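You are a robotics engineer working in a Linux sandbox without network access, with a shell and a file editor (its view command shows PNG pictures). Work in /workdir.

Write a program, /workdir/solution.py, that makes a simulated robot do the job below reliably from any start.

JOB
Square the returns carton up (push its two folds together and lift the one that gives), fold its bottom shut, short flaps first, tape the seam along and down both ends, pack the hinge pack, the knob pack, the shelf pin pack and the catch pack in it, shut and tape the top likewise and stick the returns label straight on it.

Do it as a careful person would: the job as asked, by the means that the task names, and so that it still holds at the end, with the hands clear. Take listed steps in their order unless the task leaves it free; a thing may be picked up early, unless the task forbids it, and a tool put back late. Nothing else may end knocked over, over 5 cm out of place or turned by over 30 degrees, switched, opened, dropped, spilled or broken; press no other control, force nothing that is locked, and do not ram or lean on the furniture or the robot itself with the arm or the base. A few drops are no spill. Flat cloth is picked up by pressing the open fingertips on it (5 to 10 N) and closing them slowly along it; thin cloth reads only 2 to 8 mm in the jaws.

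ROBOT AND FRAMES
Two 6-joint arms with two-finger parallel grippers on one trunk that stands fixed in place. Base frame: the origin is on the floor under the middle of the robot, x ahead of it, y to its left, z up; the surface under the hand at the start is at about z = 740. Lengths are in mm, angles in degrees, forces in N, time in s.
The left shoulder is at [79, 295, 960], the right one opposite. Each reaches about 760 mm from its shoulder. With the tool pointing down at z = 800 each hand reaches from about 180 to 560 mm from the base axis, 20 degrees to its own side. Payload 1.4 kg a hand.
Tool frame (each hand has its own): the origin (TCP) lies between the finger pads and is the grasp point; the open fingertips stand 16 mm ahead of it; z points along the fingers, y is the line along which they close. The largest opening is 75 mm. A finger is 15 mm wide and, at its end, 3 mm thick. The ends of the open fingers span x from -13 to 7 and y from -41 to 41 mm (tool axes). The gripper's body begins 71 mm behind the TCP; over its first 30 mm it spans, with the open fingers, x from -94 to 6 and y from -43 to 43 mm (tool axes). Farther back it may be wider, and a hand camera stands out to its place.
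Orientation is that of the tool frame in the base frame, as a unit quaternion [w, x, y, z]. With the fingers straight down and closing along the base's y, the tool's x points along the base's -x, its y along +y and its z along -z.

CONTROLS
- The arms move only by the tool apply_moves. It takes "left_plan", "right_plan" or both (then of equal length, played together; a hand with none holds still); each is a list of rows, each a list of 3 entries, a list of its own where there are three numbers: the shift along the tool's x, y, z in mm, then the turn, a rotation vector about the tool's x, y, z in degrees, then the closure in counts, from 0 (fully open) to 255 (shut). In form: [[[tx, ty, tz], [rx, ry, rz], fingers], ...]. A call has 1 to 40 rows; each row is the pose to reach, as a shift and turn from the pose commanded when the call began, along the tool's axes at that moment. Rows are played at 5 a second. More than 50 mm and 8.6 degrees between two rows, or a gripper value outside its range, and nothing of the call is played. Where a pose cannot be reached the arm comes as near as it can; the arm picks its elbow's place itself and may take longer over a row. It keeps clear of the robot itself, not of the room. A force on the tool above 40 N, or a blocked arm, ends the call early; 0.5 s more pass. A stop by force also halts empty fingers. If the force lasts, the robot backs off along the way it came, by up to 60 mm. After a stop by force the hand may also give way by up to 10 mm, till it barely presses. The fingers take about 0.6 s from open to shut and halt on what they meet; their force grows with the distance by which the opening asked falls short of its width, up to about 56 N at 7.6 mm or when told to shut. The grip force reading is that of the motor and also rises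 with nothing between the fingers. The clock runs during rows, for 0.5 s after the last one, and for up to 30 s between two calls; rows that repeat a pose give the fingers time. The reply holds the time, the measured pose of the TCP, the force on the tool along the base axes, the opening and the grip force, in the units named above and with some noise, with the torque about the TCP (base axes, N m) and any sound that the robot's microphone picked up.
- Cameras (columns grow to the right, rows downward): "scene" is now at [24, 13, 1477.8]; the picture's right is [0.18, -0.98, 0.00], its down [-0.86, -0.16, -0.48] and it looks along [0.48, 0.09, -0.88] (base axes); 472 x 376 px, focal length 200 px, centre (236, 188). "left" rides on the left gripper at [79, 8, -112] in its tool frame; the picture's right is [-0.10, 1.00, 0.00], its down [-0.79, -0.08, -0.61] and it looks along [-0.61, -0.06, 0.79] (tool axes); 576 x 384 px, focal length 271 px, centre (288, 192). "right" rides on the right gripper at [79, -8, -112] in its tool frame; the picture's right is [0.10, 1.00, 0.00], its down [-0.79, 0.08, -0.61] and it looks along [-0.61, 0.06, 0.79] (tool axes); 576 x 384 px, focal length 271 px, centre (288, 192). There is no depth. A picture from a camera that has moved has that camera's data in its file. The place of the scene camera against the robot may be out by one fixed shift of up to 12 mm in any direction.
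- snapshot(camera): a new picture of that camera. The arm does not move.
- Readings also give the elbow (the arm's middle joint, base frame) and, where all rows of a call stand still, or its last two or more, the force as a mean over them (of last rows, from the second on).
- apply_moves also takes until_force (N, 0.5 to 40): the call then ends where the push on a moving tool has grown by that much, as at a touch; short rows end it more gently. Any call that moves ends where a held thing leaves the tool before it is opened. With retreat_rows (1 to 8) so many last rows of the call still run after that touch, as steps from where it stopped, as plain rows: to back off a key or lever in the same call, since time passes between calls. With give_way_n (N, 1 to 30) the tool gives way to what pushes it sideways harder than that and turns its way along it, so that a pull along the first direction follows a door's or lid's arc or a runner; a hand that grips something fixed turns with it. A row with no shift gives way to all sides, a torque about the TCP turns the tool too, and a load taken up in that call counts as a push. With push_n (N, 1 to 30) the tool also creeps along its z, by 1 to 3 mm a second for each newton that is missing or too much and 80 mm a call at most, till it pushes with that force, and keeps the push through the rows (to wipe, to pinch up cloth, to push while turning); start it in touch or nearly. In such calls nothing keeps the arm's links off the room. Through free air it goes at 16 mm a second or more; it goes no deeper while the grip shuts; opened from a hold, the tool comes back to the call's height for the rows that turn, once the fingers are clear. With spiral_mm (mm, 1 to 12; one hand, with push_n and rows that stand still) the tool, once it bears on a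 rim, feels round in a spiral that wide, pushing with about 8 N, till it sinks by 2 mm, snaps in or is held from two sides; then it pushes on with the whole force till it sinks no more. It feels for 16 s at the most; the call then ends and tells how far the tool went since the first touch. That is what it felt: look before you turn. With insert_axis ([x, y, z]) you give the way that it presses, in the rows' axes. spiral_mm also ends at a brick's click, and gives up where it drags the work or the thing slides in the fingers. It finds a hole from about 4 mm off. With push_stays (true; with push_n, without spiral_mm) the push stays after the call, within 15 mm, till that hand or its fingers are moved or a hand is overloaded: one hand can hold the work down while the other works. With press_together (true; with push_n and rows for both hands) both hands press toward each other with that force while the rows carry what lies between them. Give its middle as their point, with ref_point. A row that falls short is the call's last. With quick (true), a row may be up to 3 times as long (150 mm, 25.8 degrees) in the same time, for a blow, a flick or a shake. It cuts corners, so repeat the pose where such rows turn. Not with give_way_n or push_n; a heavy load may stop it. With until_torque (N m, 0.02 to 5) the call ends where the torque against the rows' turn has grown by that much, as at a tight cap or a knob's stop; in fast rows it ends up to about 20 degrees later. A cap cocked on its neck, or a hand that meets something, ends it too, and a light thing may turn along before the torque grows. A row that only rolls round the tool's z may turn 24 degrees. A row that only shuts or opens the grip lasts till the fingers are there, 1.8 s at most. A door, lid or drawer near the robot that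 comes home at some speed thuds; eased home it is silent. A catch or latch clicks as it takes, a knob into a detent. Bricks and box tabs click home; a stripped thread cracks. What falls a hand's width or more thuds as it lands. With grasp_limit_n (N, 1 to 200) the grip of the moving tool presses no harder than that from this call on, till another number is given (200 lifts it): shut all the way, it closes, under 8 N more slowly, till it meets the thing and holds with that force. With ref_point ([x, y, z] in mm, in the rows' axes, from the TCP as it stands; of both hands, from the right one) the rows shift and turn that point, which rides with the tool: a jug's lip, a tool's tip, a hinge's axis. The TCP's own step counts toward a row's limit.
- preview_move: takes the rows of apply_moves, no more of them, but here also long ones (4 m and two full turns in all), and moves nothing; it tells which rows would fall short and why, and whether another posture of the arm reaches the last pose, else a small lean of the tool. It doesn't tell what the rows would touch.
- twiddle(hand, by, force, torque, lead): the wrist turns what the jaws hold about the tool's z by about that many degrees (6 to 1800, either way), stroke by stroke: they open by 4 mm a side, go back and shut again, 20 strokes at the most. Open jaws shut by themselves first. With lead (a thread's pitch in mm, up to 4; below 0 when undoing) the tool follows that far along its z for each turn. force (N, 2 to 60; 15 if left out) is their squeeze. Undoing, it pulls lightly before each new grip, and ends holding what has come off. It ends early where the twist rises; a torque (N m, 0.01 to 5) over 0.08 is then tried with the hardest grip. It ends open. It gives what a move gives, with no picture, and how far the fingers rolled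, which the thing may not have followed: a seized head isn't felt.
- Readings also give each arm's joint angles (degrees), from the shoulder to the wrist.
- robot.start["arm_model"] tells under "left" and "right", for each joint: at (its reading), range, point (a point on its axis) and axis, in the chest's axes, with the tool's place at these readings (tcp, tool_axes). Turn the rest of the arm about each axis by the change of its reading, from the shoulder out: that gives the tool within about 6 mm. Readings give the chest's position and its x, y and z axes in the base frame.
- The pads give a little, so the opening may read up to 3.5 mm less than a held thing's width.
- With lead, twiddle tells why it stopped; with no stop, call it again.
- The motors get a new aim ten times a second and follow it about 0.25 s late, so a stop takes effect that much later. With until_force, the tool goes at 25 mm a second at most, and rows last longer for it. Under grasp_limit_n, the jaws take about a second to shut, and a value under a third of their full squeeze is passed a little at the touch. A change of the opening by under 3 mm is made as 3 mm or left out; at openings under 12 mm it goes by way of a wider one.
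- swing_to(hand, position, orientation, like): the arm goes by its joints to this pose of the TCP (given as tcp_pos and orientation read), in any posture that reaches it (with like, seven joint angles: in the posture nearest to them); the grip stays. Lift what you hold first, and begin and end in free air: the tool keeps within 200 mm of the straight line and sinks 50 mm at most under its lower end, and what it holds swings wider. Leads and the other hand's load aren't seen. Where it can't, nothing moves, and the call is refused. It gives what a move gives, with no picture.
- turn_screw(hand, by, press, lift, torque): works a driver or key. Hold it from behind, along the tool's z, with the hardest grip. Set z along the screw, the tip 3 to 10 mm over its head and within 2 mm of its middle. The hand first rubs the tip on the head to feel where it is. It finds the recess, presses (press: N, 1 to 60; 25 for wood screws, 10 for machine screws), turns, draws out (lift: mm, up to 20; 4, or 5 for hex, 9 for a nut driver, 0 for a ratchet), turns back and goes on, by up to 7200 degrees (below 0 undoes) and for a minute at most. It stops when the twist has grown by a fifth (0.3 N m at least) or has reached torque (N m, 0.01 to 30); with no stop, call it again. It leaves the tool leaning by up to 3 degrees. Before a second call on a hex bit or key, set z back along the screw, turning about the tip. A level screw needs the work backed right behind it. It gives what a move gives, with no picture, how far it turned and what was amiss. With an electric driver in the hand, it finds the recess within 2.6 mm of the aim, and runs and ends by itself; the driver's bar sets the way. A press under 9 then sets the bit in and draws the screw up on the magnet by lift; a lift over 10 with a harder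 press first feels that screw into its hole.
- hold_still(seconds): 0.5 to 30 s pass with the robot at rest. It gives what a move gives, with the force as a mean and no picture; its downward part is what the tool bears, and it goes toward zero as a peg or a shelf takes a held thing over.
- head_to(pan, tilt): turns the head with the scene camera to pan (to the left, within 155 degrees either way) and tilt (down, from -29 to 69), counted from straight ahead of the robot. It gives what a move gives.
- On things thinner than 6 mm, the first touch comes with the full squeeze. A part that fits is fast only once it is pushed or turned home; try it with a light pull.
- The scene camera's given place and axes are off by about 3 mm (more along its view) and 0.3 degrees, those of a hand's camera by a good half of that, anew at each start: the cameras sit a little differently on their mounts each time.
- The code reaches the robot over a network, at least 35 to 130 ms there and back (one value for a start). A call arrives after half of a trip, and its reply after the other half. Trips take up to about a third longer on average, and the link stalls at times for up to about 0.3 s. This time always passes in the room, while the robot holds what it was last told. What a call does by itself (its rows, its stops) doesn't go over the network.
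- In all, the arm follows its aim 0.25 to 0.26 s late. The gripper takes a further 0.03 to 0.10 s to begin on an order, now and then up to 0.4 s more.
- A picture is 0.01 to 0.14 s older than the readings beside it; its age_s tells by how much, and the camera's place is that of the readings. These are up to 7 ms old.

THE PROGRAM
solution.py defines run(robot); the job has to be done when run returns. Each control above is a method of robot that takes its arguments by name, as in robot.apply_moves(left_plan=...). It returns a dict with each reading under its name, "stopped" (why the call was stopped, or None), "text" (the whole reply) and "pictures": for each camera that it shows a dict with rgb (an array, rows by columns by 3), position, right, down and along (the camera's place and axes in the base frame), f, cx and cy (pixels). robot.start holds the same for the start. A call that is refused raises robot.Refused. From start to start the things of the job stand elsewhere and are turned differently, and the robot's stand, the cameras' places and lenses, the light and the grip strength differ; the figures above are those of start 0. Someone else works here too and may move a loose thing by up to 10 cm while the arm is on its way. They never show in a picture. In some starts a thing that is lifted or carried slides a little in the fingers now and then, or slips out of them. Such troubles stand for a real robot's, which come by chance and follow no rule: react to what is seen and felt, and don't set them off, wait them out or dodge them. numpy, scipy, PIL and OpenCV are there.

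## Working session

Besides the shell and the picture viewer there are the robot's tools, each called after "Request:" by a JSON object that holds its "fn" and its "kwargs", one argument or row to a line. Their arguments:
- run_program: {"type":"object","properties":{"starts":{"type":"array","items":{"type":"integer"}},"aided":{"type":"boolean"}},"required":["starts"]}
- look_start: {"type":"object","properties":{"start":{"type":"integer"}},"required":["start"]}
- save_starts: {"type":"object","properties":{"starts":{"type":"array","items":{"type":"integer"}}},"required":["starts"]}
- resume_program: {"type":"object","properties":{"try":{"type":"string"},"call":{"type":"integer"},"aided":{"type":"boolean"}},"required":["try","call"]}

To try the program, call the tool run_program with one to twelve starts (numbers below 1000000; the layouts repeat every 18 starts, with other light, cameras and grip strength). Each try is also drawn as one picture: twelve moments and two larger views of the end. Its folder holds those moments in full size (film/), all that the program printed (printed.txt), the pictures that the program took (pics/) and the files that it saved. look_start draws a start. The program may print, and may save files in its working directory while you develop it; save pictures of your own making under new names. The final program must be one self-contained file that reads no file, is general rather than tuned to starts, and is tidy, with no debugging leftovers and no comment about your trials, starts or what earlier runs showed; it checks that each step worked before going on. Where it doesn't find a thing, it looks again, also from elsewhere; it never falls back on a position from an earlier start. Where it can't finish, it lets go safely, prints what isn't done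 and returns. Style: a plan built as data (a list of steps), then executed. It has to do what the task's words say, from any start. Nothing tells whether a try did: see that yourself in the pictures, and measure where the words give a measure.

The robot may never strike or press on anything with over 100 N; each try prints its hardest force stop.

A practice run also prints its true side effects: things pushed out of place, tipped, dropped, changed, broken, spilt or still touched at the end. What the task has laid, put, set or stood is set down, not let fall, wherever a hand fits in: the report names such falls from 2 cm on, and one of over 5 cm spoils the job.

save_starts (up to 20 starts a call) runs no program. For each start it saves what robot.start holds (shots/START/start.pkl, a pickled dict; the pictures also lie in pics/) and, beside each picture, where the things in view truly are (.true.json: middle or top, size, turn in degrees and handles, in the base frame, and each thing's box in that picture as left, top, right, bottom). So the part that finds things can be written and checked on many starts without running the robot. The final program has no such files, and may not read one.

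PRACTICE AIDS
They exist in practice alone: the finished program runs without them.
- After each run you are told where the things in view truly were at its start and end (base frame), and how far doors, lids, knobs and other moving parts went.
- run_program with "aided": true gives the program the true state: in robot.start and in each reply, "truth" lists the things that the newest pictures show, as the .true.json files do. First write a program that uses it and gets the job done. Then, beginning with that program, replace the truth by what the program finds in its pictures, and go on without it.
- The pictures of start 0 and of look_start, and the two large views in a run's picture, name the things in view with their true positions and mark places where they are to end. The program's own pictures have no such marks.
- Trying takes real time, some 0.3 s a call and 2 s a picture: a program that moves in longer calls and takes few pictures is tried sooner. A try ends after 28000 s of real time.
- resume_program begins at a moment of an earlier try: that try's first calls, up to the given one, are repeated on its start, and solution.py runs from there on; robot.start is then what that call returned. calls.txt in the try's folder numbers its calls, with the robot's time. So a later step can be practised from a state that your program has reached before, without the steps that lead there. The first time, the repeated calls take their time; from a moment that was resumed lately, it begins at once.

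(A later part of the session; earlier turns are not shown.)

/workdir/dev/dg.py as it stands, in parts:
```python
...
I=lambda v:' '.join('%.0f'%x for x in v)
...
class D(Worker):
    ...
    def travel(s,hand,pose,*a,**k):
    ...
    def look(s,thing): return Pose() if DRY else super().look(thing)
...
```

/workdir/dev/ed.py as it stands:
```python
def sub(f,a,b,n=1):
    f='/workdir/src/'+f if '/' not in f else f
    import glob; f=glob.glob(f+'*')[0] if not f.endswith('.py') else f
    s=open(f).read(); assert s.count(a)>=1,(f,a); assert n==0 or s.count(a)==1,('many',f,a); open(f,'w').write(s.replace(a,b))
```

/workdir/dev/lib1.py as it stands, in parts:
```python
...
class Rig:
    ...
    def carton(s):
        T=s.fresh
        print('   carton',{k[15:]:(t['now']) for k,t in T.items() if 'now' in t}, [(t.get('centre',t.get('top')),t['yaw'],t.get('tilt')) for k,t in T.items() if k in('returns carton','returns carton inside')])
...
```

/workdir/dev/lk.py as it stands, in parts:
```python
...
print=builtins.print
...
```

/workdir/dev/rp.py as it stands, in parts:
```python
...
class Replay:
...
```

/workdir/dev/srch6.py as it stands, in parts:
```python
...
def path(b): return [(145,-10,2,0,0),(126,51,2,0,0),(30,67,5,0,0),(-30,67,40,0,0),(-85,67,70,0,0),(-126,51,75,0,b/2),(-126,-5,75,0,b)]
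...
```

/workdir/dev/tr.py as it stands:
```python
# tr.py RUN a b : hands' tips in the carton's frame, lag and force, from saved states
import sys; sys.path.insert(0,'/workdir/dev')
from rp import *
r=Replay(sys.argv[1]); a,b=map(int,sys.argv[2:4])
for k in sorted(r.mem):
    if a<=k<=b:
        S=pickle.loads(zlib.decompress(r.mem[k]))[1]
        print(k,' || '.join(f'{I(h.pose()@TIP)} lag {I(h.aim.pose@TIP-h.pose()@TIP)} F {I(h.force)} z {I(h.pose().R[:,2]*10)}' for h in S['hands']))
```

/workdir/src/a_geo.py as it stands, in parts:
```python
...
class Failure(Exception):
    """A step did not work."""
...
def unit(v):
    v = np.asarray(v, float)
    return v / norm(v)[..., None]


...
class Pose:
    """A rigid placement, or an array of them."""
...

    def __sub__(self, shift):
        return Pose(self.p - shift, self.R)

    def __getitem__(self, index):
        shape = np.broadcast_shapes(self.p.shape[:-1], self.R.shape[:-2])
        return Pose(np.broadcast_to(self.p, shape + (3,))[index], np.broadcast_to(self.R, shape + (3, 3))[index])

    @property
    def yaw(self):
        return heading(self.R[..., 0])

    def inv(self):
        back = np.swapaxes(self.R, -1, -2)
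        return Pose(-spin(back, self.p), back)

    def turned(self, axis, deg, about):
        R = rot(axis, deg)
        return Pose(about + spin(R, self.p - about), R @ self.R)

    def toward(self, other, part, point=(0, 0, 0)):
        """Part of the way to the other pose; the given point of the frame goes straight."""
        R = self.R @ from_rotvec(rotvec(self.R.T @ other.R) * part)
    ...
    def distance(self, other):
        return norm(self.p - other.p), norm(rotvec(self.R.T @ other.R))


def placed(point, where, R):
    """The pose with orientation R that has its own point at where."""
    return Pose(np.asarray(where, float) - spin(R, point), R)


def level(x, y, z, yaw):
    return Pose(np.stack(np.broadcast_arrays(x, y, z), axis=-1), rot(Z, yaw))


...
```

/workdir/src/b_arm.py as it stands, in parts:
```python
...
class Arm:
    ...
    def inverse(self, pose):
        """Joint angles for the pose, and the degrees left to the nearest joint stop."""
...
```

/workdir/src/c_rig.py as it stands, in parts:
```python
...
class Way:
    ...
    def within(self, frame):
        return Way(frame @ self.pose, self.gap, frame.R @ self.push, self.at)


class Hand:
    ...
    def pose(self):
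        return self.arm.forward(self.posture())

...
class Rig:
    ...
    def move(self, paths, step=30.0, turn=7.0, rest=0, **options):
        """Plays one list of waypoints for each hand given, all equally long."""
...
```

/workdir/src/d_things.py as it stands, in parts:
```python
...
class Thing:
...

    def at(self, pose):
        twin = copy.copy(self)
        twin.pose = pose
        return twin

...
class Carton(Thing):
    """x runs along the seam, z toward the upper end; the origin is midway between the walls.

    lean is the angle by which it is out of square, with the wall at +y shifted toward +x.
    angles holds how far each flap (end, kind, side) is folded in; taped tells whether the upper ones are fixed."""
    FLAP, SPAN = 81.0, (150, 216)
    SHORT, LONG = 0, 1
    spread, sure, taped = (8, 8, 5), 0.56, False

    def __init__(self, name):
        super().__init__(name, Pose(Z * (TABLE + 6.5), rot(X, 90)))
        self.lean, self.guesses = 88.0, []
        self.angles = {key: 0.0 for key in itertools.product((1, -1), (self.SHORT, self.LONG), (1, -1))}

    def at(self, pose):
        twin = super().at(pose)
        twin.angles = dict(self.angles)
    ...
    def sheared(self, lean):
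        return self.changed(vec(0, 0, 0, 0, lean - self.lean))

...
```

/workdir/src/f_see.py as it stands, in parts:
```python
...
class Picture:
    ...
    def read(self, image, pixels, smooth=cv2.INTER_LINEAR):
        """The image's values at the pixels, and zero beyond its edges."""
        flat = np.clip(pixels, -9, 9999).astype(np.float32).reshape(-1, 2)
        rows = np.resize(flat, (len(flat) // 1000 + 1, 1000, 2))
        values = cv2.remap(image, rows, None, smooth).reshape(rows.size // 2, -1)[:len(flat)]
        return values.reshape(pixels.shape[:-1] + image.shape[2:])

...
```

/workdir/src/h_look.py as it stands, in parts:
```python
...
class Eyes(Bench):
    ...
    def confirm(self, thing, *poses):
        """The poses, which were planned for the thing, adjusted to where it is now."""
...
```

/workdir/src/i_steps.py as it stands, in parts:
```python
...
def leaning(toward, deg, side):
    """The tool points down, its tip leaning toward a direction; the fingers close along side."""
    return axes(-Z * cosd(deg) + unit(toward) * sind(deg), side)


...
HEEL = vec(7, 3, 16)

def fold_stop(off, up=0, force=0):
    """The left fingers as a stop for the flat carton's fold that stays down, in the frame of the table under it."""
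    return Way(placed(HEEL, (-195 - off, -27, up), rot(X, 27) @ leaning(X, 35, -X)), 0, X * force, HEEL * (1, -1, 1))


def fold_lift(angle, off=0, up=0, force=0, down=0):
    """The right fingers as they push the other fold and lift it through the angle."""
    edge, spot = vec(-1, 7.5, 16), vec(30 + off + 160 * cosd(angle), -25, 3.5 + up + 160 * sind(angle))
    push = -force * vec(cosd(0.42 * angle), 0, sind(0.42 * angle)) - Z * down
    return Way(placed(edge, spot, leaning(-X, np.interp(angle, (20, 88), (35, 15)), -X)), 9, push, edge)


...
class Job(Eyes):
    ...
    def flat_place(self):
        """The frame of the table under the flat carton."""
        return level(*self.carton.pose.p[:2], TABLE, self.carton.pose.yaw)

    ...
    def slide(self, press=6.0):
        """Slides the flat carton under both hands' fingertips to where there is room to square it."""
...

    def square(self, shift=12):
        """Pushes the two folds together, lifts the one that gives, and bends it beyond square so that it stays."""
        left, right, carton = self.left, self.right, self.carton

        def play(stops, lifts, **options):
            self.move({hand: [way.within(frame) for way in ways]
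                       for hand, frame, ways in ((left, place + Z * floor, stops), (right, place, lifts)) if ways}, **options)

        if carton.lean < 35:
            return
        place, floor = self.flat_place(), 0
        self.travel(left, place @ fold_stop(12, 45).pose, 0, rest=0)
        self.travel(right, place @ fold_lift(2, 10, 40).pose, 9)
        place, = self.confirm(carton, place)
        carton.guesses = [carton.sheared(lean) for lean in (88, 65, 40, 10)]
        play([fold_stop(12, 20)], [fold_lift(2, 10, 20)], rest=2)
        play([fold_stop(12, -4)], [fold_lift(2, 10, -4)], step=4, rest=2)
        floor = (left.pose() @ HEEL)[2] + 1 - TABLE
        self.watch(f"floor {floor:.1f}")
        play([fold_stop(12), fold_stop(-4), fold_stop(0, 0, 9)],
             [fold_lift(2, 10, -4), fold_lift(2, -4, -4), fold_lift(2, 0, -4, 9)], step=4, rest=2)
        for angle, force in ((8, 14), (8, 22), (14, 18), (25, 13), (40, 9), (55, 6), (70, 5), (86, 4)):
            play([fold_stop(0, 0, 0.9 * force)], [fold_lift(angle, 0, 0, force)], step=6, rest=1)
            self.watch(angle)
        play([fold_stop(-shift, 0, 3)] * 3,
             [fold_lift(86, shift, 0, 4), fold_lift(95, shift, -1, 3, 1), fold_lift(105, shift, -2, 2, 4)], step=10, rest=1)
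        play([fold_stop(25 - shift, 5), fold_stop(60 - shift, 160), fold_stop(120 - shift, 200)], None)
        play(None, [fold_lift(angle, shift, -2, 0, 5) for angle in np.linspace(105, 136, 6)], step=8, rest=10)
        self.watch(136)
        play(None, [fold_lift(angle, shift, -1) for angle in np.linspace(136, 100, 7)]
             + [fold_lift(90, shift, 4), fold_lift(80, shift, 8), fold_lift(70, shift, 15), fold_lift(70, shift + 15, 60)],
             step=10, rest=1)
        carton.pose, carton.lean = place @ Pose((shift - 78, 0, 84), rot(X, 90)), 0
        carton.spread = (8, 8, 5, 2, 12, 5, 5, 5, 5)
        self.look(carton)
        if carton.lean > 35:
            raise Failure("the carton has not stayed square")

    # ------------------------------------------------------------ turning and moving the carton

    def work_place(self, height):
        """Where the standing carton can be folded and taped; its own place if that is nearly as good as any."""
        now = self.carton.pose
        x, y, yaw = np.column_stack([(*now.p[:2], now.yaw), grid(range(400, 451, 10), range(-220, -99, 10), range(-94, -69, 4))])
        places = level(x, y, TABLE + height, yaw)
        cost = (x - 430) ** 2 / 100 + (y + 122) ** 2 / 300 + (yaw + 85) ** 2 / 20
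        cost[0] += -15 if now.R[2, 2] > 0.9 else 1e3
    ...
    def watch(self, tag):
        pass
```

Request:
{"fn": "resume_program", "kwargs": {
  "try": "099_start19",
  "call": 330,
  "aided": true
}}

```text
start 19: the program crashed; ended at 701 s after 13 calls; force stops 0; side effects: none; picture: runs/102_start19/film.png
truly, at the start (base frame, mm): returns carton middle [297.0, -224.0, 742.0], turned -53.0 degrees; hinge pack middle [470.0, 201.0, 760.0], turned -104.0 degrees; returns carton inside top [259.0, -252.0, 823.0], turned -53.0 degrees; knob pack middle [254.0, 265.0, 759.0], turned -139.0 degrees; shelf pin pack middle [241.0, 73.0, 755.0], turned -28.0 degrees; catch pack middle [359.0, 131.0, 757.0], turned 85.0 degrees; returns label middle [464.0, 65.0, 815.0], turned -94.0 degrees; returns carton left wall middle [279.0, -200.0, 748.0], turned to 2.0 degrees (shut 90.0, open 0.0); returns carton left top flap middle [351.0, -146.0, 748.0], turned to 0.0 degrees (shut 90.0, open 0.0); returns carton front top flap middle [372.0, -168.0, 742.0], turned to 0.0 degrees (shut 90.0, open 0.0); returns carton left bottom flap middle [207.0, -254.0, 748.0], turned to 0.0 degrees (shut 90.0, open 0.0); returns carton front bottom flap middle [222.0, -280.0, 742.0], turned to 0.0 degrees (shut 90.0, open 0.0); returns carton back wall middle [392.0, -353.0, 751.0], turned to 178.0 degrees (shut 90.0, open 0.0); returns carton back top flap middle [468.0, -296.0, 751.0], turned to 0.0 degrees (shut 90.0, open 0.0); returns carton back bottom flap middle [317.0, -409.0, 751.0], turned to 0.0 degrees (shut 90.0, open 0.0); label feeder middle [490.0, 63.0, 777.0], turned -94.0 degrees
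truly, at the end (base frame, mm): returns carton middle [429.0, -184.0, 905.0], turned -82.0 degrees; hinge pack middle [470.0, 201.0, 760.0], turned -104.0 degrees; knob pack middle [254.0, 265.0, 759.0], turned -139.0 degrees; shelf pin pack middle [241.0, 73.0, 755.0], turned -28.0 degrees; catch pack middle [359.0, 131.0, 757.0], turned 85.0 degrees; returns label middle [464.0, 65.0, 815.0], turned -94.0 degrees; returns carton front top flap middle [337.0, -197.0, 906.0], turned to -0.7 degrees (shut 90.0, open 0.0)
truly, parts that move: returns carton left wall turns from 90 (shut) to 0 (open) degrees: 2 at the start, 2 to 135 on the way, 89.2 at the end; returns carton left top flap turns from 90 (shut) to 0 (open) degrees: 0 at the start, -1 to 0.4 on the way, -1 at the end; returns carton front top flap turns from 90 (shut) to 0 (open) degrees: 0 at the start, -1.2 to 11.6 on the way, -0.7 at the end; returns carton left bottom flap turns from 90 (shut) to 0 (open) degrees: 0 at the start, -1.5 to 146.6 on the way, 89.9 at the end; returns carton front bottom flap turns from 90 (shut) to 0 (open) degrees: 0 at the start, -8.8 to 90.3 on the way, 90.2 at the end; returns carton back wall turns from 90 (shut) to 0 (open) degrees: 178 at the start, 45 to 178 on the way, 90.7 at the end; returns carton back top flap turns from 90 (shut) to 0 (open) degrees: 0 at the start, -0.2 to 2.8 on the way, 1 at the end; returns carton back bottom flap turns from 90 (shut) to 0 (open) degrees: 0 at the start, -20.6 to 90.3 on the way, 90.2 at the end
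Traceback (most recent call last):
  File "solution.py", line 9, in run
    fine(g,level(385,-230,TABLE+55,-88)@Pose(R=rot(X,-180)),9,9)
    ~~~~^^^^^^^^^^^^^^^^^^^^^^^^^^^^^^^^^^^^^^^^^^^^^^^^^^^^^^^^
  File "/workdir/dev/t_turn.py", line 11, in fine
    change,=g.confirm(carton,Pose())
            ~~~~~~~~~^^^^^^^^^^^^^^^
  File "/workdir/src/h_look.py", line 197, in confirm
    change = self.look(thing)
  File "/workdir/dev/dg.py", line 170, in look
    def look(s,thing): return Pose() if DRY else super().look(thing)
                                                 ~~~~~~~~~~~~^^^^^^^
  File "/workdir/src/h_look.py", line 133, in look
    raise Moved(f"the {thing.name} had to be looked for")
a_geo.Moved: the carton had to be looked for
```

```bash
cd /workdir; ./lg 1 220 | head -60
```

```text
/workdir/runs/102_start19
STEP 15 take the hands away 330
== aside at call 333, clock 673, real 17, cpu 4
END 333 673 done
  plan l turn the carton over: cost 73 room 25 21 23 20 13 6 5 clear 14 16 10 4 16 16 5
   look 339 slr 0.45 carton 558 -205 870 y-97 [1 90 90 90 90] ERR 125 -24 47|2 -90 -11 [0 0 0 -0 -0] moved 120 5
   look 343 s 0.71 carton 751 -257 872 y-138 [-2 90 90 90 90] moved 320 46
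```

```bash
cd /workdir; awk '/STEP 5/,/STEP 6/' runs/099_start21/log.txt | cut -c1-170 | head -42; echo; grep -h " first " runs/099*/log.txt | cut -c1-130
```

```text
STEP 5 tape the bottom 260
   look 264 sr 0.79 tape g 349 -658 769 y20 ERR 3 2 0|-0 -0 -0 moved 1 0
   look 269 sr 0.80 tape g 349 -660 823 y20 ERR 1 1 -1|0 0 -0 moved 2 1
      slip 3 1 gap 21.8/58
   look 272 sl 0.78 carton 409 -127 872 y-95 [0 87 87 46 46] ERR -1 -2 -2|0 0 1 [-1 -1 -0 0 0] moved 0 1
   look 277 sl 0.72 carton 408 -131 874 y-96 [2 78 88 92 90] ERR -1 -6 -0|0 0 1 [1 -12 -2 2 0] moved 4 1
   look 280 slr 0.77 tape g 394 -333 999 y-107 ERR 2 -1 -4|55 -78 -62 tilt90 moved 5 1
      slip 4 1 gap 21.8/58
    TEXT 282 ['heard: rip']
   283 first true 124 -29 41 t7 | fk 116 -23 44 t7 | aim 100 0 66 F 0 0 -2 c -6 1 0
   285 top true 124 -43 31 t18 | fk 112 -36 32 t17 | aim 40 0 66 F 7 -1 -7 c -6 1 0
    TEXT 286 ['heard: snap']
   289 tilted true 126 -10 44 t33 | fk 10 -13 54 t34 | aim -10 -0 64 F 5 -3 -4 c -110 11 4
    TEXT 290 ['heard: rip']
   291 tilted true 125 -5 48 t59 | fk -14 -23 79 t66 | aim -50 -0 63 F 11 -2 -1 c -126 3 14
   293 tilted true 124 11 53 t81 | fk -49 -41 84 t89 | aim -80 -0 63 F 16 2 2 c -157 -19 14
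   297 last true 115 -12 60 t84 | fk -72 -46 61 t85 | aim -104 0 63 F 32 11 -3 c -176 -32 0
   299 last true 115 -14 62 t83 | fk -81 -43 62 t84 | aim -110 0 66 F 30 12 -10 c -184 -31 -0
  !! room right -20.7
   301 last true 112 -16 61 t81 | fk -112 -40 62 t82 | aim -140 0 66 F 14 8 -7 c -204 -22 0
  !! room right -19.7
   303 last true 61 -17 64 t95 | fk -130 -8 62 t90 | aim -140 0 36 F 2 0 1 c -180 -19 11
  !! room right -6.0
   305 last true 65 -21 67 t98 | fk -118 -3 59 t90 | aim -126 0 36 F -7 -5 -1 c -168 -13 12
   307 last true 69 -17 65 t95 | fk -119 4 49 t98 | aim -126 0 -20 F -7 -3 15 c -167 -12 -1
   look 315 sr 0.82 tape g 346 -658 853 y21 ERR 2 0 -3|8 -20 -1 tilt20 moved 23 22
      slip 4 22 gap 21.8/58
   look 321 s 0.53 carton 491 -198 874 y-93 [3 90 90 90 90] moved 106 3
   look 322 s 0.71 carton 693 -111 872 y-88 [5 90 90 90 90] moved 285 8
tape the bottom: the carton had to be looked for
   look 329 s 0.70 carton 693 -112 871 y-87 [6 90 90 90 90] moved 2 0
   look 330 s 0.71 carton 695 -112 871 y-88 [6 90 90 90 90] moved 2 0
== recovered at call 330, clock 610, real 1192, cpu 82
STEP 6 turn the carton over 330

   267 first true 101 -2 68 t2 | fk 100 2 66 t3 | aim 100 0 66 F 1 -1 4 c -4 -0 -0
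   646 first true 100 -1 67 t2 | fk 99 4 68 t3 | aim 100 0 66 F 1 0 5 c -4 -1 2
   697 first true 124 -26 41 t6 | fk 118 -18 46 t6 | aim 100 0 66 F 4 1 -2 c -6 -3 4
   747 first true 62 -10 67 t3 | fk 103 -2 63 t4 | aim 100 0 66 F 2 -1 3 c 38 -3 -3
   830 first true 101 -5 68 t3 | fk 100 -0 65 t3 | aim 100 0 66 F 1 -0 5 c -3 -2 -2
   283 first true 124 -29 41 t7 | fk 116 -23 44 t7 | aim 100 0 66 F 0 0 -2 c -6 1 0
   237 first true 102 -0 68 t3 | fk 99 3 70 t3 | aim 100 -0 66 F -0 0 6 c -4 1 -1
   606 first true 103 -3 68 t3 | fk 100 3 69 t3 | aim 100 -0 66 F 1 -1 6 c -5 -0 0
   223 first true 103 -0 68 t3 | fk 101 1 68 t3 | aim 100 -0 66 F 1 -2 3 c -3 1 -1
   226 first true 100 -4 68 t2 | fk 99 2 69 t3 | aim 100 0 66 F 1 -1 4 c -3 1 0
   290 first true 102 -0 67 t2 | fk 101 5 68 t3 | aim 100 0 66 F -0 -0 3 c -5 0 0
```

```bash
cd /workdir; python3 dev/tr.py 099_start21 272 285 | cut -c1-200; python3 dev/lk.py 099_start21 280; python3 - <<'EOF'
import sys; sys.path.insert(0,'/workdir/dev')
from rp import *
for run,k in (('099_start21',282),('099_start19',696),('099_start19',266),('099_start22',236),('099_start24',222)):
    r=Replay(run)
    for kk in (k-1,k):
        S=pickle.loads(zlib.decompress(r.mem[kk]))[1]; h=S['hands'][1]; c=S['carton']
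        print(run,kk,'c',I(c.pose.p),'%.0f'%c.pose.yaw,'q',I(h.q),'aim q',I(h.arm.inverse(h.aim.pose)[0]),'roller',I(c.pose.inv()@h.pose()@h.grip.inv()@Gun.ROLLER),'F',I(c.pose.R.T@h.force))
EOF
```

```text
273 414 -57 932 lag 1 -0 0 F -1 1 22 z -1 -6 -8 || 306 -695 809 lag 1 2 2 F 1 -1 -6 z 1 0 -10
275 414 -57 933 lag 1 1 -0 F -2 1 22 z -1 -6 -8 || 408 -313 1048 lag 0 -1 4 F 1 0 -3 z 10 -1 -1
281 415 -57 933 lag 0 0 -0 F -2 2 22 z -1 -6 -8 || 405 -278 1051 lag 1 -2 1 F -2 -7 -5 z 10 -1 -1
282 415 -57 933 lag 0 0 -0 F -1 3 22 z -1 -6 -8 || 402 -258 1109 lag 6 4 23 F 0 -0 -2 z 10 -1 -2
284 415 -57 933 lag 0 0 -0 F -2 3 21 z -1 -6 -8 || 401 -219 1095 lag 13 24 38 F -2 -7 -7 z 10 -2 -2
099_start21 281 c 408 -131 874 -96 q 14 -40 153 -19 109 1 aim q 13 -39 154 -18 109 -1 roller 126 -3 -15 F 8 -1 -5
099_start21 282 c 408 -131 874 -96 q 21 -37 134 4 118 -0 aim q 21 -37 135 -1 117 -0 roller 116 -23 44 F 0 0 -2
099_start19 695 c 406 -231 791 -93 q -21 -19 166 -49 70 -6 aim q -22 -20 167 -50 72 -5 roller 125 -1 -17 F 7 1 -7
099_start19 696 c 406 -231 791 -93 q -14 -35 152 -16 82 -10 aim q -14 -37 153 -20 80 -4 roller 118 -18 46 F 4 1 -2
099_start19 265 c 447 -151 874 -92 q 2 -26 146 -23 92 -4 aim q 1 -26 147 -24 93 -2 roller 126 -2 -13 F 7 -2 -6
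099_start19 266 c 447 -151 874 -92 q 8 -28 129 -4 99 -4 aim q 8 -28 130 -5 100 -1 roller 100 2 66 F 1 -1 4
099_start22 235 c 456 -138 875 -85 q -1 -19 143 -29 81 -1 aim q -0 -18 144 -28 85 -4 roller 126 -5 -17 F 8 2 -6
099_start22 236 c 456 -138 875 -85 q 5 -23 127 -10 89 -1 aim q 6 -22 127 -8 91 -3 roller 99 3 70 F -0 0 6
099_start24 221 c 465 -140 875 -87 q 1 -18 142 -32 84 -6 aim q 1 -17 143 -30 89 -4 roller 126 -6 -18 F 7 1 -5
099_start24 222 c 465 -140 875 -87 q 6 -21 127 -13 90 -6 aim q 7 -21 127 -10 95 -3 roller 101 1 68 F 1 -2 3
```

View /tmp/a.png

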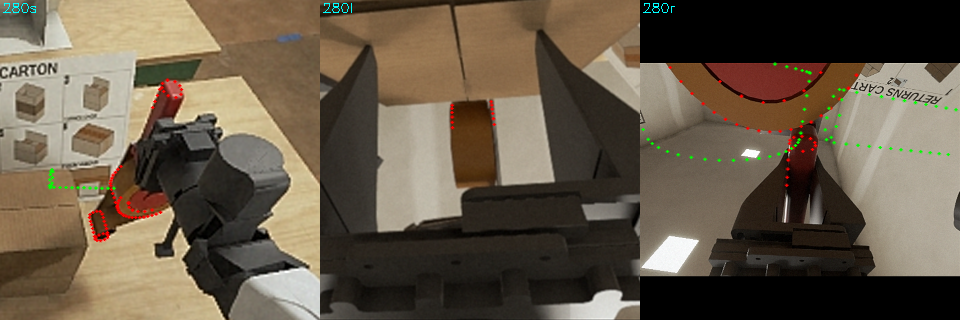

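```bash
cd /workdir; awk '/STEP 2/,/STEP 3/' runs/099_start20/log.txt | cut -c1-150 | head -16; python3 dev/tr.py 099_start20 54 84 | cut -c1-200; for r in 34 31; do awk '/STEP 2/,/STEP 3/' runs/099_start$r/log.txt | cut -c1-130 | head -14; done
```

```text
STEP 2 square the carton up 51
   look 52 s 0.73 carton 329 -198 746 y-78 [88 0 0 0 0] ERR 2 -0 -1|-1 -0 -0 [0 0 0 0 0] moved 2 0
   look 57 slr 0.65 carton 328 -197 746 y-78 [88 0 0 0 0] ERR 1 0 0|-1 -0 0 [0 0 0 0 0] moved 1 1
   look 65 slr 0.72 carton 337 -201 746 y-76 [88 0 0 0 0] ERR 1 0 1|-1 -0 -0 [0 0 0 0 0] moved 62 13
   look 70 slr 0.66 carton 339 -200 746 y-76 [88 0 0 0 0] ERR 2 0 1|-1 -0 -0 [0 0 0 0 0] moved 1 0
   look 78 slr 0.69 carton 339 -200 746 y-77 [88 0 0 0 0] ERR -0 0 1|-1 -0 0 [0 0 0 0 0] moved 62 13
   look 83 slr 0.66 carton 341 -200 746 y-78 [88 0 0 0 0] ERR 2 -0 1|-1 -0 -0 [0 0 0 0 0] moved 2 0
   look 91 slr 0.71 carton 339 -197 746 y-79 [88 0 0 0 0] ERR -0 0 1|-1 -0 0 [0 0 0 0 0] moved 63 11
   look 96 slr 0.67 carton 341 -197 746 y-79 [88 0 0 0 0] ERR 2 0 1|-1 -0 -0 [0 0 0 0 0] moved 2 0
   look 104 slr 0.70 carton 346 -197 746 y-81 [88 0 0 0 0] ERR -1 -0 1|-1 -0 0 [0 0 0 0 0] moved 56 10
   look 109 slr 0.66 carton 349 -197 746 y-81 [88 0 0 0 0] ERR 1 0 1|-1 -0 -0 [0 0 0 0 0] moved 2 0
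   look 117 slr 0.70 carton 354 -198 746 y-82 [88 0 0 0 0] ERR 1 0 1|-1 -0 -0 [-0 0 0 0 0] moved 49 9
   look 122 slr 0.66 carton 356 -198 746 y-82 [88 0 0 0 0] ERR 3 0 1|-1 -0 -0 [-0 0 0 0 0] moved 2 0
   look 130 slr 0.68 carton 361 -198 746 y-84 [88 0 0 0 0] ERR 1 -0 1|-1 -0 0 [-0 0 0 0 0] moved 41 7
   look 135 slr 0.66 carton 362 -198 746 y-84 [88 0 0 0 0] ERR 2 -0 1|-1 -0 -0 [-0 0 0 0 0] moved 1 0
   look 143 slr 0.66 carton 364 -199 746 y-82 [88 0 0 0 0] ERR 0 0 1|-1 -0 -0 [0 0 0 0 0] moved 38 8
54 319 -46 794 lag 0 -1 -1 F -2 4 1 z 2 -0 -10 || 338 -347 792 lag 1 -1 -0 F -0 0 0 z -0 0 -10
58 314 -44 750 lag 5 -2 4 F 0 0 2 z 2 0 -10 || 336 -349 751 lag 3 0 1 F -1 -0 3 z -0 -0 -10
59 424 -49 751 lag -3 -1 2 F -4 4 1 z 2 -0 -10 || 390 -355 752 lag -10 5 0 F -4 1 1 z 0 -0 -10
60 422 -51 751 lag -1 1 2 F 1 -2 1 z 2 -0 -10 || 380 -351 750 lag -0 1 2 F -2 -1 4 z -0 -0 -10
61 422 -51 751 lag -2 1 2 F 1 -2 1 z 2 -0 -10 || 380 -351 751 lag -0 1 1 F -3 0 3 z 0 -0 -10
62 421 -50 800 lag -1 -0 4 F -0 0 -2 z 2 -0 -10 || 380 -352 800 lag 0 2 2 F 0 -1 -1 z -0 -0 -10
66 323 -46 791 lag 1 -3 3 F 2 -4 -1 z 2 0 -10 || 380 -353 801 lag -1 3 1 F -0 1 -0 z 0 -0 -10
67 325 -49 791 lag -0 -1 2 F 2 -3 -0 z 2 0 -10 || 349 -352 791 lag 1 0 1 F 2 -1 -1 z -0 -0 -10
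71 320 -46 749 lag 5 -3 4 F -1 3 3 z 2 0 -10 || 347 -353 751 lag 3 1 1 F -1 -0 2 z -0 -0 -10
72 428 -50 753 lag -4 0 0 F -4 4 2 z 2 -0 -10 || 385 -354 751 lag -10 4 1 F -2 -0 1 z 0 -0 -10
73 426 -49 751 lag -1 -1 2 F 2 -2 3 z 2 -0 -10 || 378 -351 751 lag -3 1 1 F 4 -1 4 z 0 -0 -10
74 427 -49 751 lag -2 -1 3 F 0 -0 1 z 2 -0 -10 || 376 -351 752 lag -1 1 0 F 2 -2 2 z 0 -0 -10
75 424 -52 801 lag 0 2 2 F 1 -1 -1 z 2 -0 -10 || 376 -351 800 lag -1 1 2 F -1 0 -2 z 0 -0 -10
79 324 -44 791 lag 5 -4 2 F 2 -3 -1 z 2 0 -10 || 375 -351 800 lag -0 1 2 F 1 0 -1 z -0 -0 -10
80 325 -47 792 lag 3 -2 1 F 2 -3 -1 z 2 0 -10 || 349 -351 792 lag 1 0 0 F 2 -1 -1 z -0 -0 -10
84 323 -46 750 lag 5 -2 3 F 0 1 2 z 1 0 -10 || 349 -352 752 lag 2 1 0 F -1 0 2 z -0 -0 -10
STEP 2 square the carton up 51
   look 52 s 0.80 carton 323 -231 746 y-85 [88 0 0 0 0] ERR -0 -0 -1|-1 -0 1 [0 0 0 0 0] moved 1 1
   look 57 slr 0.62 carton 324 -231 746 y-85 [88 0 0 0 0] ERR 1 -0 0|-1 -0 0 [0 0 0 0 0] moved 1 0
   look 65 slr 0.74 carton 332 -240 746 y-74 [88 0 0 0 0] ERR 0 -2 1|-1 -0 -0 [-0 0 0 0 0] moved 71 17
   look 70 slr 0.62 carton 333 -239 746 y-74 [88 0 0 0 0] ERR 1 -1 1|-1 -0 -1 [-0 0 0 0 0] moved 1 0
   look 78 slr 0.74 carton 344 -230 746 y-76 [88 0 0 0 0] ERR -1 -0 1|-1 -0 -0 [0 0 0 0 0] moved 57 15
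   look 83 slr 0.65 carton 346 -230 746 y-76 [88 0 0 0 0] ERR 1 -1 1|-1 -0 -0 [0 0 0 0 0] moved 2 0
   look 91 slr 0.71 carton 363 -230 746 y-79 [88 0 0 0 0] ERR 0 -1 1|-1 -0 -0 [-0 0 0 0 0] moved 39 11
   look 96 slr 0.68 carton 364 -230 746 y-79 [88 0 0 0 0] ERR 1 -1 1|-1 -0 -1 [-0 0 0 0 0] moved 1 0
   look 104 slr 0.69 carton 377 -231 746 y-82 [88 0 0 0 0] ERR 1 -2 1|-1 -0 -1 [0 0 0 0 0] moved 24 8
   look 109 slr 0.65 carton 376 -230 746 y-82 [88 0 0 0 0] ERR 1 -1 1|-1 -0 -0 [0 0 0 0 0] moved 1 0
   look 117 slr 0.71 carton 388 -231 746 y-85 [88 0 0 0 0] ERR 1 -2 1|-1 -0 -0 [0 0 0 0 0] moved 12 5
   look 123 slr 0.70 carton 388 -229 746 y-85 [88 0 0 0 0] ERR 0 0 -0|-1 -0 -0 [-0 0 0 0 0] moved 2 0
   look 131 slr 0.70 carton 401 -230 746 y-88 [88 0 0 0 0] ERR 1 -1 -0|-1 -0 -0 [0 0 0 0 0] moved 2 2
STEP 2 square the carton up 51
   look 52 s 0.79 carton 412 -32 746 y-3 [88 0 0 0 0] moved 1 1
   look 57 slr 0.78 carton 413 -31 746 y-2 [88 0 0 0 0] ERR 1 0 1|-0 -1 -0 [0 0 0 0 0] moved 2 1
   look 65 slr 0.77 carton 472 -127 746 y-12 [88 0 0 0 0] ERR 1 -1 -0|-0 -1 -0 [0 0 -0 -0 0] moved 61 34
   look 71 slr 0.75 carton 472 -127 746 y-12 [88 0 0 0 0] ERR 1 -1 -0|-0 -1 -0 [0 0 -0 -0 0] moved 0 0
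   look 79 slr 0.75 carton 440 -169 746 y-56 [88 0 0 0 0] ERR 0 -0 1|-1 -1 0 [0 0 -0 -0 -0] moved 3 1
   look 84 slr 0.72 carton 439 -170 746 y-57 [88 0 0 0 0] ERR -1 -1 1|-1 -1 -0 [0 0 -0 -0 -0] moved 1 0
   look 92 slr 0.76 carton 423 -204 746 y-96 [88 0 0 0 0] ERR 1 -1 1|-1 0 -0 [0 0 -0 -0 -0] moved 15 1
== slide at call 92, clock 189, real 366, cpu 50
   look 97 slr 0.74 carton 424 -203 746 y-95 [88 0 0 0 0] ERR 2 0 0|-1 0 0 [0 0 -0 -0 -0] moved 2 0
   ## floor -1.7 F -2 1 4 | -4 1 5
   look 115 slr 0.74 carton 427 -182 746 y-97 [88 0 0 0 0] ERR 2 -1 0|-1 0 0 [0 0 -0 -0 -0] moved 90 2
square the carton up: the carton has not stayed square
   look 121 s 0.79 carton 427 -184 743 y-98 [90 0 1 -2 5] moved 4 0
```

```bash
cd /workdir; python3 - <<'EOF'
import sys; sys.path.insert(0,'dev')
from ed import sub
sub('i_','''    def slide(self, press=6.0):
        """Slides the flat carton under both hands' fingertips to where there is room to square it."""
        self.look(self.carton)
        for count in range(8):''','''    def slide(self, press=11.0):
        """Slides the flat carton under both hands' fingertips to where there is room to square it."""
        self.look(self.carton)
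        for count in range(8):''')
sub('i_','''push=3 * unit((pose @ TIP) - (path[0] @ TIP)) - press * Z, at=TIP) for pose in path[1:]]''','''push=press * (0.45 * unit(pose @ TIP - path[0] @ TIP) - Z), at=TIP) for pose in path[1:]]''')
sub('i_','''            self.carton.pose = end @ now.inv() @ self.carton.pose
            self.look(self.carton)
        raise''','''            self.carton.pose = end @ now.inv() @ self.carton.pose
            self.look(self.carton)
            if max(self.flat_place().distance(end)) > 20:
                press = min(press + 4, 23)
        raise''')
EOF
./mk 099_start20 51 2 3
```

```text
(no output)
```

Request:
{"fn": "resume_program", "kwargs": {
  "try": "099_start20",
  "call": 51,
  "aided": true
}}

```text
start 20: the program ran to its end; ended at 463 s after 172 calls; force stops 1, the hardest at 44 N; side effects: none; picture: runs/103_start20/film.png
truly, at the start (base frame, mm): returns carton middle [317.0, -121.0, 742.0], turned -78.0 degrees; hinge pack middle [292.0, 101.0, 760.0], turned 43.0 degrees; returns carton inside top [271.0, -131.0, 823.0], turned -78.0 degrees; knob pack middle [449.0, 262.0, 759.0], turned 63.0 degrees; shelf pin pack middle [414.0, 52.0, 755.0], turned 5.0 degrees; catch pack middle [286.0, 283.0, 757.0], turned -163.0 degrees; returns label middle [544.0, 117.0, 815.0], turned -101.0 degrees; returns carton left wall middle [311.0, -92.0, 748.0], turned to 2.0 degrees (shut 90.0, open 0.0); returns carton left top flap middle [399.0, -73.0, 748.0], turned to 0.0 degrees (shut 90.0, open 0.0); returns carton left bottom flap middle [223.0, -111.0, 748.0], turned to 0.0 degrees (shut 90.0, open 0.0); returns carton front top flap middle [409.0, -102.0, 742.0], turned to 0.0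 degrees (shut 90.0, open 0.0); returns carton front bottom flap middle [226.0, -141.0, 742.0], turned to 0.0 degrees (shut 90.0, open 0.0); returns carton back wall middle [351.0, -278.0, 751.0], turned to 178.0 degrees (shut 90.0, open 0.0); returns carton back top flap middle [443.0, -258.0, 751.0], turned to 0.0 degrees (shut 90.0, open 0.0); returns carton back bottom flap middle [259.0, -298.0, 751.0], turned to 0.0 degrees (shut 90.0, open 0.0); label feeder middle [570.0, 112.0, 777.0], turned -101.0 degrees
truly, at the end (base frame, mm): knob pack middle [449.0, 262.0, 759.0], turned 63.0 degrees; shelf pin pack middle [415.0, 54.0, 755.0], turned 4.0 degrees; returns label middle [544.0, 117.0, 815.0], turned -101.0 degrees; returns carton back bottom flap middle [312.0, -152.0, 905.0], turned to 0.0 degrees (shut 90.0, open 0.0); returns carton back wall middle [406.0, -157.0, 905.0], turned to 93.9 degrees (shut 90.0, open 0.0)
truly, parts that move: returns carton left wall turns from 90 (shut) to 0 (open) degrees: 2 at the start, 2 to 135 on the way, 86.1 at the end; returns carton left top flap turns from 90 (shut) to 0 (open) degrees: 0 at the start, 0 to 0 on the way, 0 at the end; returns carton left bottom flap turns from 90 (shut) to 0 (open) degrees: 0 at the start, 0 to 0 on the way, 0 at the end; returns carton front top flap turns from 90 (shut) to 0 (open) degrees: 0 at the start, 0 to 0 on the way, 0 at the end; returns carton front bottom flap turns from 90 (shut) to 0 (open) degrees: 0 at the start, 0 to 0.4 on the way, 0.4 at the end; returns carton back wall turns from 90 (shut) to 0 (open) degrees: 178 at the start, 45 to 178 on the way, 93.9 at the end; returns carton back top flap turns from 90 (shut) to 0 (open) degrees: 0 at the start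, 0 to 0 on the way, 0 at the end; returns carton back bottom flap turns from 90 (shut) to 0 (open) degrees: 0 at the start, 0 to 0 on the way, 0 at the end
```

```bash
cd /workdir; ./lg 1 130 | head -30; python3 dev/tr.py 103 54 72 | cut -c1-200
```

```text
/workdir/runs/103_start20
STEP 2 square the carton up 51
   look 52 s 0.74 carton 329 -198 746 y-79 [88 0 0 0 0] ERR 2 -0 -1|-1 -0 -1 [0 0 0 0 0] moved 1 0
   look 57 slr 0.66 carton 329 -197 746 y-78 [88 0 0 0 0] ERR 1 1 0|-1 -0 0 [0 0 0 0 0] moved 1 1
   look 65 slr 0.65 carton 390 -200 746 y-97 [88 0 0 0 0] ERR 0 -0 1|-1 0 -0 [-0 0 0 0 0] moved 11 7
   look 70 slr 0.64 carton 391 -198 746 y-97 [88 0 0 0 0] ERR 1 2 1|-1 0 -0 [-0 0 0 0 0] moved 2 0
   look 78 slr 0.64 carton 398 -198 746 y-91 [88 0 0 0 0] ERR 2 1 1|-1 0 0 [0 0 0 0 0] moved 3 1
== slide at call 78, clock 164, real 70, cpu 13
   look 83 slr 0.70 carton 398 -201 746 y-91 [88 0 0 0 0] ERR 2 -2 0|-1 0 0 [0 0 0 0 0] moved 3 0
   ## floor 4.6 F -4 1 8 | -1 1 2
   look 101 slr 0.70 carton 398 -188 746 y-93 [88 0 0 0 0] ERR -0 -1 0|-1 0 -1 [0 0 0 0 0] moved 94 2
square the carton up: the carton has not stayed square
   look 107 s 0.75 carton 398 -189 744 y-92 [90 -0 -3 -6 -1] moved 3 1
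== recovered at call 107, clock 238, real 162, cpu 25
   look 108 s 0.75 carton 399 -189 744 y-93 [89 4 -3 -6 -4] moved 1 0
   look 113 slr 0.71 carton 399 -188 747 y-93 [88 4 1 1 -4] ERR 1 -1 0|-1 0 -0 [-0 4 1 1 -4] moved 3 0
   look 121 slr 0.69 carton 402 -208 750 y-92 [87 3 5 5 -3] ERR -1 0 4|-1 0 0 [-1 3 5 5 -3] moved 9 2
   look 127 slr 0.69 carton 404 -209 747 y-92 [89 4 1 1 -8] ERR 1 -1 1|-1 0 -0 [1 4 1 1 -8] moved 4 0
   look 135 slr 0.68 carton 403 -201 747 y-90 [89 4 1 1 -9] ERR 2 -1 2|-1 0 -1 [1 0 1 1 -9] moved 2 0
== slide at call 135, clock 280, real 227, cpu 31
   look 140 slr 0.70 carton 402 -202 747 y-90 [88 1 0 -1 -6] ERR 1 -2 1|-1 -0 -0 [-0 1 0 -1 -6] moved 2 1
   ## floor 1.8 F -2 0 5 | -3 1 1
   look 158 slr 0.70 carton 405 -190 746 y-91 [88 2 -1 -2 -7] ERR 1 -1 -0|-1 0 -0 [0 2 -1 -2 -7] moved 95 2
square the carton up: the carton has not stayed square
   look 164 s 0.73 carton 404 -191 743 y-91 [90 2 -3 -7 -6] moved 3 0
== recovered at call 164, clock 354, real 315, cpu 46
   look 165 s 0.74 carton 404 -190 743 y-91 [90 5 -5 -8 -5] moved 1 0
   look 170 slr 0.69 carton 404 -191 745 y-92 [88 5 -3 -5 -4] ERR 1 -2 -1|-1 0 -0 [-0 0 -3 -5 -4] moved 2 0
   look 178 slr 0.69 carton 397 -206 747 y-90 [87 5 -2 -5 -3] ERR 0 -1 1|-1 -0 -1 [-1 0 -2 -5 -3] moved 7 0
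== slide at call 178, clock 375, real 346, cpu 49
54 319 -45 795 lag 0 -1 -1 F -0 1 1 z 2 -0 -10 || 338 -347 792 lag 1 -2 -0 F 1 -1 -0 z -0 0 -10
58 312 -44 749 lag 7 -2 4 F -2 2 9 z 1 0 -10 || 334 -350 751 lag 5 2 1 F -2 -0 12 z -0 -0 -10
59 423 -48 749 lag -3 -2 4 F -4 3 3 z 2 -0 -10 || 395 -356 751 lag -15 6 1 F -4 1 2 z 1 -0 -10
60 423 -50 750 lag -3 -0 4 F 0 -1 4 z 2 -0 -10 || 396 -357 751 lag -16 7 1 F 0 -0 6 z 1 -0 -10
61 425 -51 751 lag -5 1 2 F 2 -1 6 z 2 -0 -10 || 394 -356 751 lag -14 6 1 F 5 -3 8 z 1 -0 -10
62 421 -48 801 lag -1 -2 2 F 0 0 -2 z 2 0 -10 || 381 -352 801 lag -1 2 1 F 1 -1 -2 z -0 -0 -10
66 401 -52 795 lag -6 2 -3 F -4 4 1 z 0 -0 -10 || 380 -352 801 lag -0 2 1 F 2 0 -2 z -0 -0 -10
67 397 -50 795 lag -2 1 -3 F -4 4 -0 z 0 -0 -10 || 383 -351 793 lag 1 1 -1 F -3 0 1 z -0 -0 -10
71 390 -47 749 lag 5 -3 3 F 0 -2 10 z -0 0 -10 || 379 -352 751 lag 5 2 1 F -2 0 11 z -0 -0 -10
72 381 -48 748 lag 8 -2 4 F 5 -0 12 z -0 0 -10 || 413 -352 751 lag -1 2 1 F -6 0 5 z 0 -0 -10
```

```bash
cd /workdir; ./lg 1 200 | tail -n +31 | head -20; python3 dev/tr.py 103 83 98 | cut -c1-200; grep -H "## floor" runs/099*/log.txt | cut -c6-80
```

```text
   look 183 slr 0.69 carton 397 -207 746 y-90 [88 6 -0 -2 -4] ERR 0 -1 0|-1 -0 -0 [-0 6 -0 -2 -4] moved 1 1
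   ## floor -1.6 F -5 10 14 | -2 1 1
[186] l p=365 5 755 e=0 0 0|0 0 0 F=-2 6 11 g=0/2 q=35 36 126 -22 75 31
[186] r p=371 -421 755 e=0 0 0|0 0 0 F=-4 3 1 g=10/0 q=-30 54 86 58 64 -39
    STOP 186 stopped in row 7 (left hand): the force on the tool passed its limit at 44 N (the readings are from after the stop); the commanded pose is now the measured one
square the carton up: a move was cut short: stopped in row 7 (left hand): the force on the tool passed its limit at 44 N (the readings are from after the stop); the commanded pose is now the measured 
    anchor left -1 -1 2 -> 1 -1 1 False
    anchor right 1 -6 -2 -> -2 2 -3 False
   look 195 s 0.77 carton 396 -205 745 y-90 [89 6 -3 -6 -4] moved 2 0
== recovered at call 195, clock 401, real 377, cpu 50
   look 196 s 0.77 carton 396 -205 745 y-90 [89 6 -5 -8 -3] moved 1 0
== slide at call 196, clock 401, real 378, cpu 51
   look 201 slr 0.71 carton 397 -206 747 y-90 [88 6 -1 -2 -5] ERR 1 -1 0|-1 -0 -0 [-0 6 -1 -2 -5] moved 3 0
   ## floor -1.0 F -1 2 5 | -4 2 1
   look 219 slr 0.70 carton 399 -152 824 y-93 [4 1 1 -1 3] ERR -0 -3 0|-1 0 -0 [1 1 1 -1 0] moved 12 3
== square at call 219, clock 453, real 474, cpu 52
STEP 15 take the hands away 219
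== aside at call 221, clock 460, real 480, cpu 53
END 221 460 done
84 382 8 765 lag -0 -3 0 F -1 1 1 z 4 -6 -7 || 366 -407 767 lag 2 0 -2 F -1 0 1 z 0 6 -8
85 382 -2 749 lag -0 7 -8 F -4 1 8 z 3 -6 -7 || 367 -407 743 lag 1 0 -2 F -1 1 2 z 0 6 -8
86 379 -26 762 lag 3 18 -12 F -0 1 0 z 3 -6 -7 || 368 -378 750 lag 0 -19 -10 F -0 -0 0 z 0 6 -8
87 378 -34 768 lag 4 26 -18 F 1 -1 -1 z 3 -7 -7 || 366 -365 774 lag 3 -30 -12 F 1 -0 -2 z 0 7 -7
88 373 -48 778 lag 9 40 -28 F 0 -0 -1 z 3 -7 -6 || 367 -348 785 lag 2 -47 -24 F 0 0 -1 z 0 7 -7
89 376 -46 778 lag 6 38 -28 F 1 -1 -1 z 3 -7 -6 || 370 -351 797 lag -1 -41 -19 F 3 -3 -0 z 0 7 -7
90 378 -37 771 lag 3 29 -21 F -2 0 1 z 3 -7 -7 || 370 -353 818 lag -1 -29 -11 F 0 -1 -2 z 0 7 -8
91 382 -30 766 lag 0 22 -16 F -1 -1 -1 z 3 -7 -7 || 369 -339 850 lag 1 -20 -7 F 4 -2 -1 z 0 6 -8
92 382 -24 762 lag -0 16 -12 F 0 -1 1 z 3 -6 -7 || 370 -316 874 lag 0 -13 -3 F 3 -2 -0 z 0 5 -9
93 381 -21 759 lag 1 13 -9 F -2 0 1 z 3 -6 -7 || 370 -281 892 lag 1 -11 -0 F 4 -2 1 z 0 4 -9
94 382 -18 758 lag -0 11 -8 F 0 -0 1 z 3 -6 -7 || 371 -240 901 lag 1 -8 0 F 0 -0 -0 z -0 3 -10
95 382 -28 757 lag -0 8 -8 F -3 3 3 z 4 -6 -7 || 372 -208 893 lag 0 0 1 F 0 -1 1 z 0 3 -10
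96 390 99 949 lag -5 1 1 F -0 -1 -2 z 4 -6 -7 || 372 -208 892 lag 1 -1 2 F -2 -0 1 z 0 3 -10
97 386 100 949 lag -2 0 1 F 1 -0 -2 z 4 -6 -7 || 374 -138 849 lag 0 4 2 F -1 -2 1 z 0 2 -10
98 386 100 949 lag -2 0 0 F 1 0 -1 z 4 -6 -7 || 371 -321 950 lag -1 2 1 F -2 1 -1 z 0 3 -9
099_start19/log.txt:   ## floor -1.4 F -2 4 9 | -0 -0 4
099_start19/log.txt:   ## floor -2.5 F -4 8 13 | -4 3 3
099_start21/log.txt:   ## floor -1.3 F -4 6 10 | -1 -1 3
099_start22/log.txt:   ## floor -0.8 F -3 7 14 | -1 -0 3
099_start24/log.txt:   ## floor -0.1 F -2 3 7 | -3 1 4
099_start28/log.txt:   ## floor -2.0 F -2 3 6 | -2 -0 6
099_start31/log.txt:   ## floor -1.7 F -2 1 4 | -4 1 5
099_start31/log.txt:   ## floor 2.4 F 0 1 2 | -0 1 1
099_start31/log.txt:   ## floor 1.2 F 0 0 2 | 0 0 1
099_start31/log.txt:   ## floor -0.3 F -1 1 2 | -0 1 2
099_start31/log.txt:   ## floor -0.9 F 0 0 2 | 0 0 1
099_start31/log.txt:   ## floor -1.3 F -2 0 1 | -0 1 2
099_start34/log.txt:   ## floor -2.1 F -4 6 10 | 0 -2 3
```

```bash
cd /workdir; python3 - <<'EOF'
import sys,re; sys.path.insert(0,'dev')
from ed import sub
sub('i_','push=press * (0.45 * unit','push=press * (0.35 * unit')
sub('i_','''def fold_stop(off, up=0, force=0):
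    """The left fingers as a stop for the flat carton's fold that stays down, in the frame of the table under it."""
    return Way(placed(HEEL, (-195 - off, -27, up), rot(X, 27) @ leaning(X, 35, -X)), 0, X * force, HEEL * (1, -1, 1))''',
'''def fold_stop(off=0, up=0, force=0, down=0):
    """The left fingers as a stop for the flat carton's fold that stays down, in the frame of the table under it."""
    pose = placed(HEEL, (-195 - off, -27, up), rot(X, 27) @ leaning(X, 35, -X))
    return Way(pose, 0, X * force - Z * down, HEEL * (1, -1, 1))''')
sub('i_','''        return level(*self.carton.pose.p[:2], TABLE, self.carton.pose.yaw)''','''        return level(*self.carton.sheared(88).pose.p[:2], TABLE, self.carton.pose.yaw)''')
s=open('src/i_steps.py').read()
a=s.index('    def square(self'); b=s.index('    # ------------------------------------------------------------ turning and moving')
s=s[:a]+'''    def square(self, shift=12):
        """Pushes the two folds together, lifts the one that gives, and bends it beyond square so that it stays."""
        left, right, carton = self.left, self.right, self.carton

        def play(stops, lifts, **options):
            self.move({hand: [way.within(frame) for way in ways]
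                       for hand, frame, ways in ((left, place + floor, stops), (right, place, lifts)) if ways}, **options)

        if carton.lean < 25:
            return
        place, floor, start = self.flat_place(), 0, 2 if carton.lean > 83 else 90 - carton.lean
        self.travel(left, place @ fold_stop(12, 45).pose, 0, rest=0)
        self.travel(right, place @ fold_lift(start, 10, 40).pose, 9)
        place, = self.confirm(carton, place)
        carton.guesses = [carton.sheared(lean) for lean in (88, 75, 60, 45, 30, 10)]
        play([fold_stop(9, 20)], [fold_lift(start, 10, 20)], rest=1)
        play([fold_stop(9, 5), fold_stop(9, 5, 0, 12)], [fold_lift(start, 10, 5), fold_lift(start, 10, -4)], step=5, rest=2)
        gap, side, height = place.inv() @ (left.pose() @ HEEL) - fold_stop().pose @ HEEL
        place, floor = place @ Pose(X * gap), place.R @ vec(0, side, height)
        self.watch(f"floor {gap:.1f} {side:.1f} {height:.1f}")
        play([fold_stop(0, 0, 0, 6), fold_stop(0, 0, 6, 5)], [fold_lift(start, -4, -3), fold_lift(start, 0, -3, 9)], step=4, rest=2)
        for angle, force in ((8, 14), (8, 22), (14, 18), (25, 13), (40, 9), (55, 6), (70, 5), (86, 4)):
            if angle > start + 5:
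                play([fold_stop(0, 0, 0.8 * force, 3)], [fold_lift(angle, 0, 0, force)], step=6, rest=1)
                self.watch(angle)
        play([fold_stop(-shift, 1.5, 3)] * 3,
             [fold_lift(86, shift, 0, 4), fold_lift(95, shift, -1, 3, 1), fold_lift(105, shift, -2, 2, 4)], step=10, rest=1)
        play([fold_stop(25 - shift, 5), fold_stop(60 - shift, 160), fold_stop(120 - shift, 200)], None)
        play(None, [fold_lift(angle, shift, -2, 0, 5) for angle in np.linspace(105, 136, 6)], step=8, rest=10)
        self.watch(136)
        play(None, [fold_lift(angle, shift, -1) for angle in np.linspace(136, 100, 7)]
             + [fold_lift(90, shift, 4), fold_lift(80, shift, 8), fold_lift(70, shift, 15), fold_lift(70, shift + 15, 60)],
             step=10, rest=1)
        carton.pose, carton.lean = place @ Pose((shift - 78, 0, 84), rot(X, 90)), 0
        self.look(carton)
        if carton.lean > 25:
            raise Failure("the carton has not stayed square")

'''+s[b:]
open('src/i_steps.py','w').write(s)
sub('d_','''    spread, sure, taped = (8, 8, 5), 0.56, False
''','''    sure, taped = 0.56, False
''')
sub('d_','''    def at(self, pose):
        twin = super().at(pose)
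        twin.angles = dict(self.angles)''','''    @property
    def spread(self):
        return (8, 8, 5, 2, 12, 5, 5, 5, 5)[:3 if self.lean > 83 else 9 if self.lean < 25 else 5]

    def at(self, pose):
        twin = super().at(pose)
        twin.angles = dict(self.angles)''')
EOF
W=True ./mk 099_start31 92 2 3
```

```text
(no output)
```

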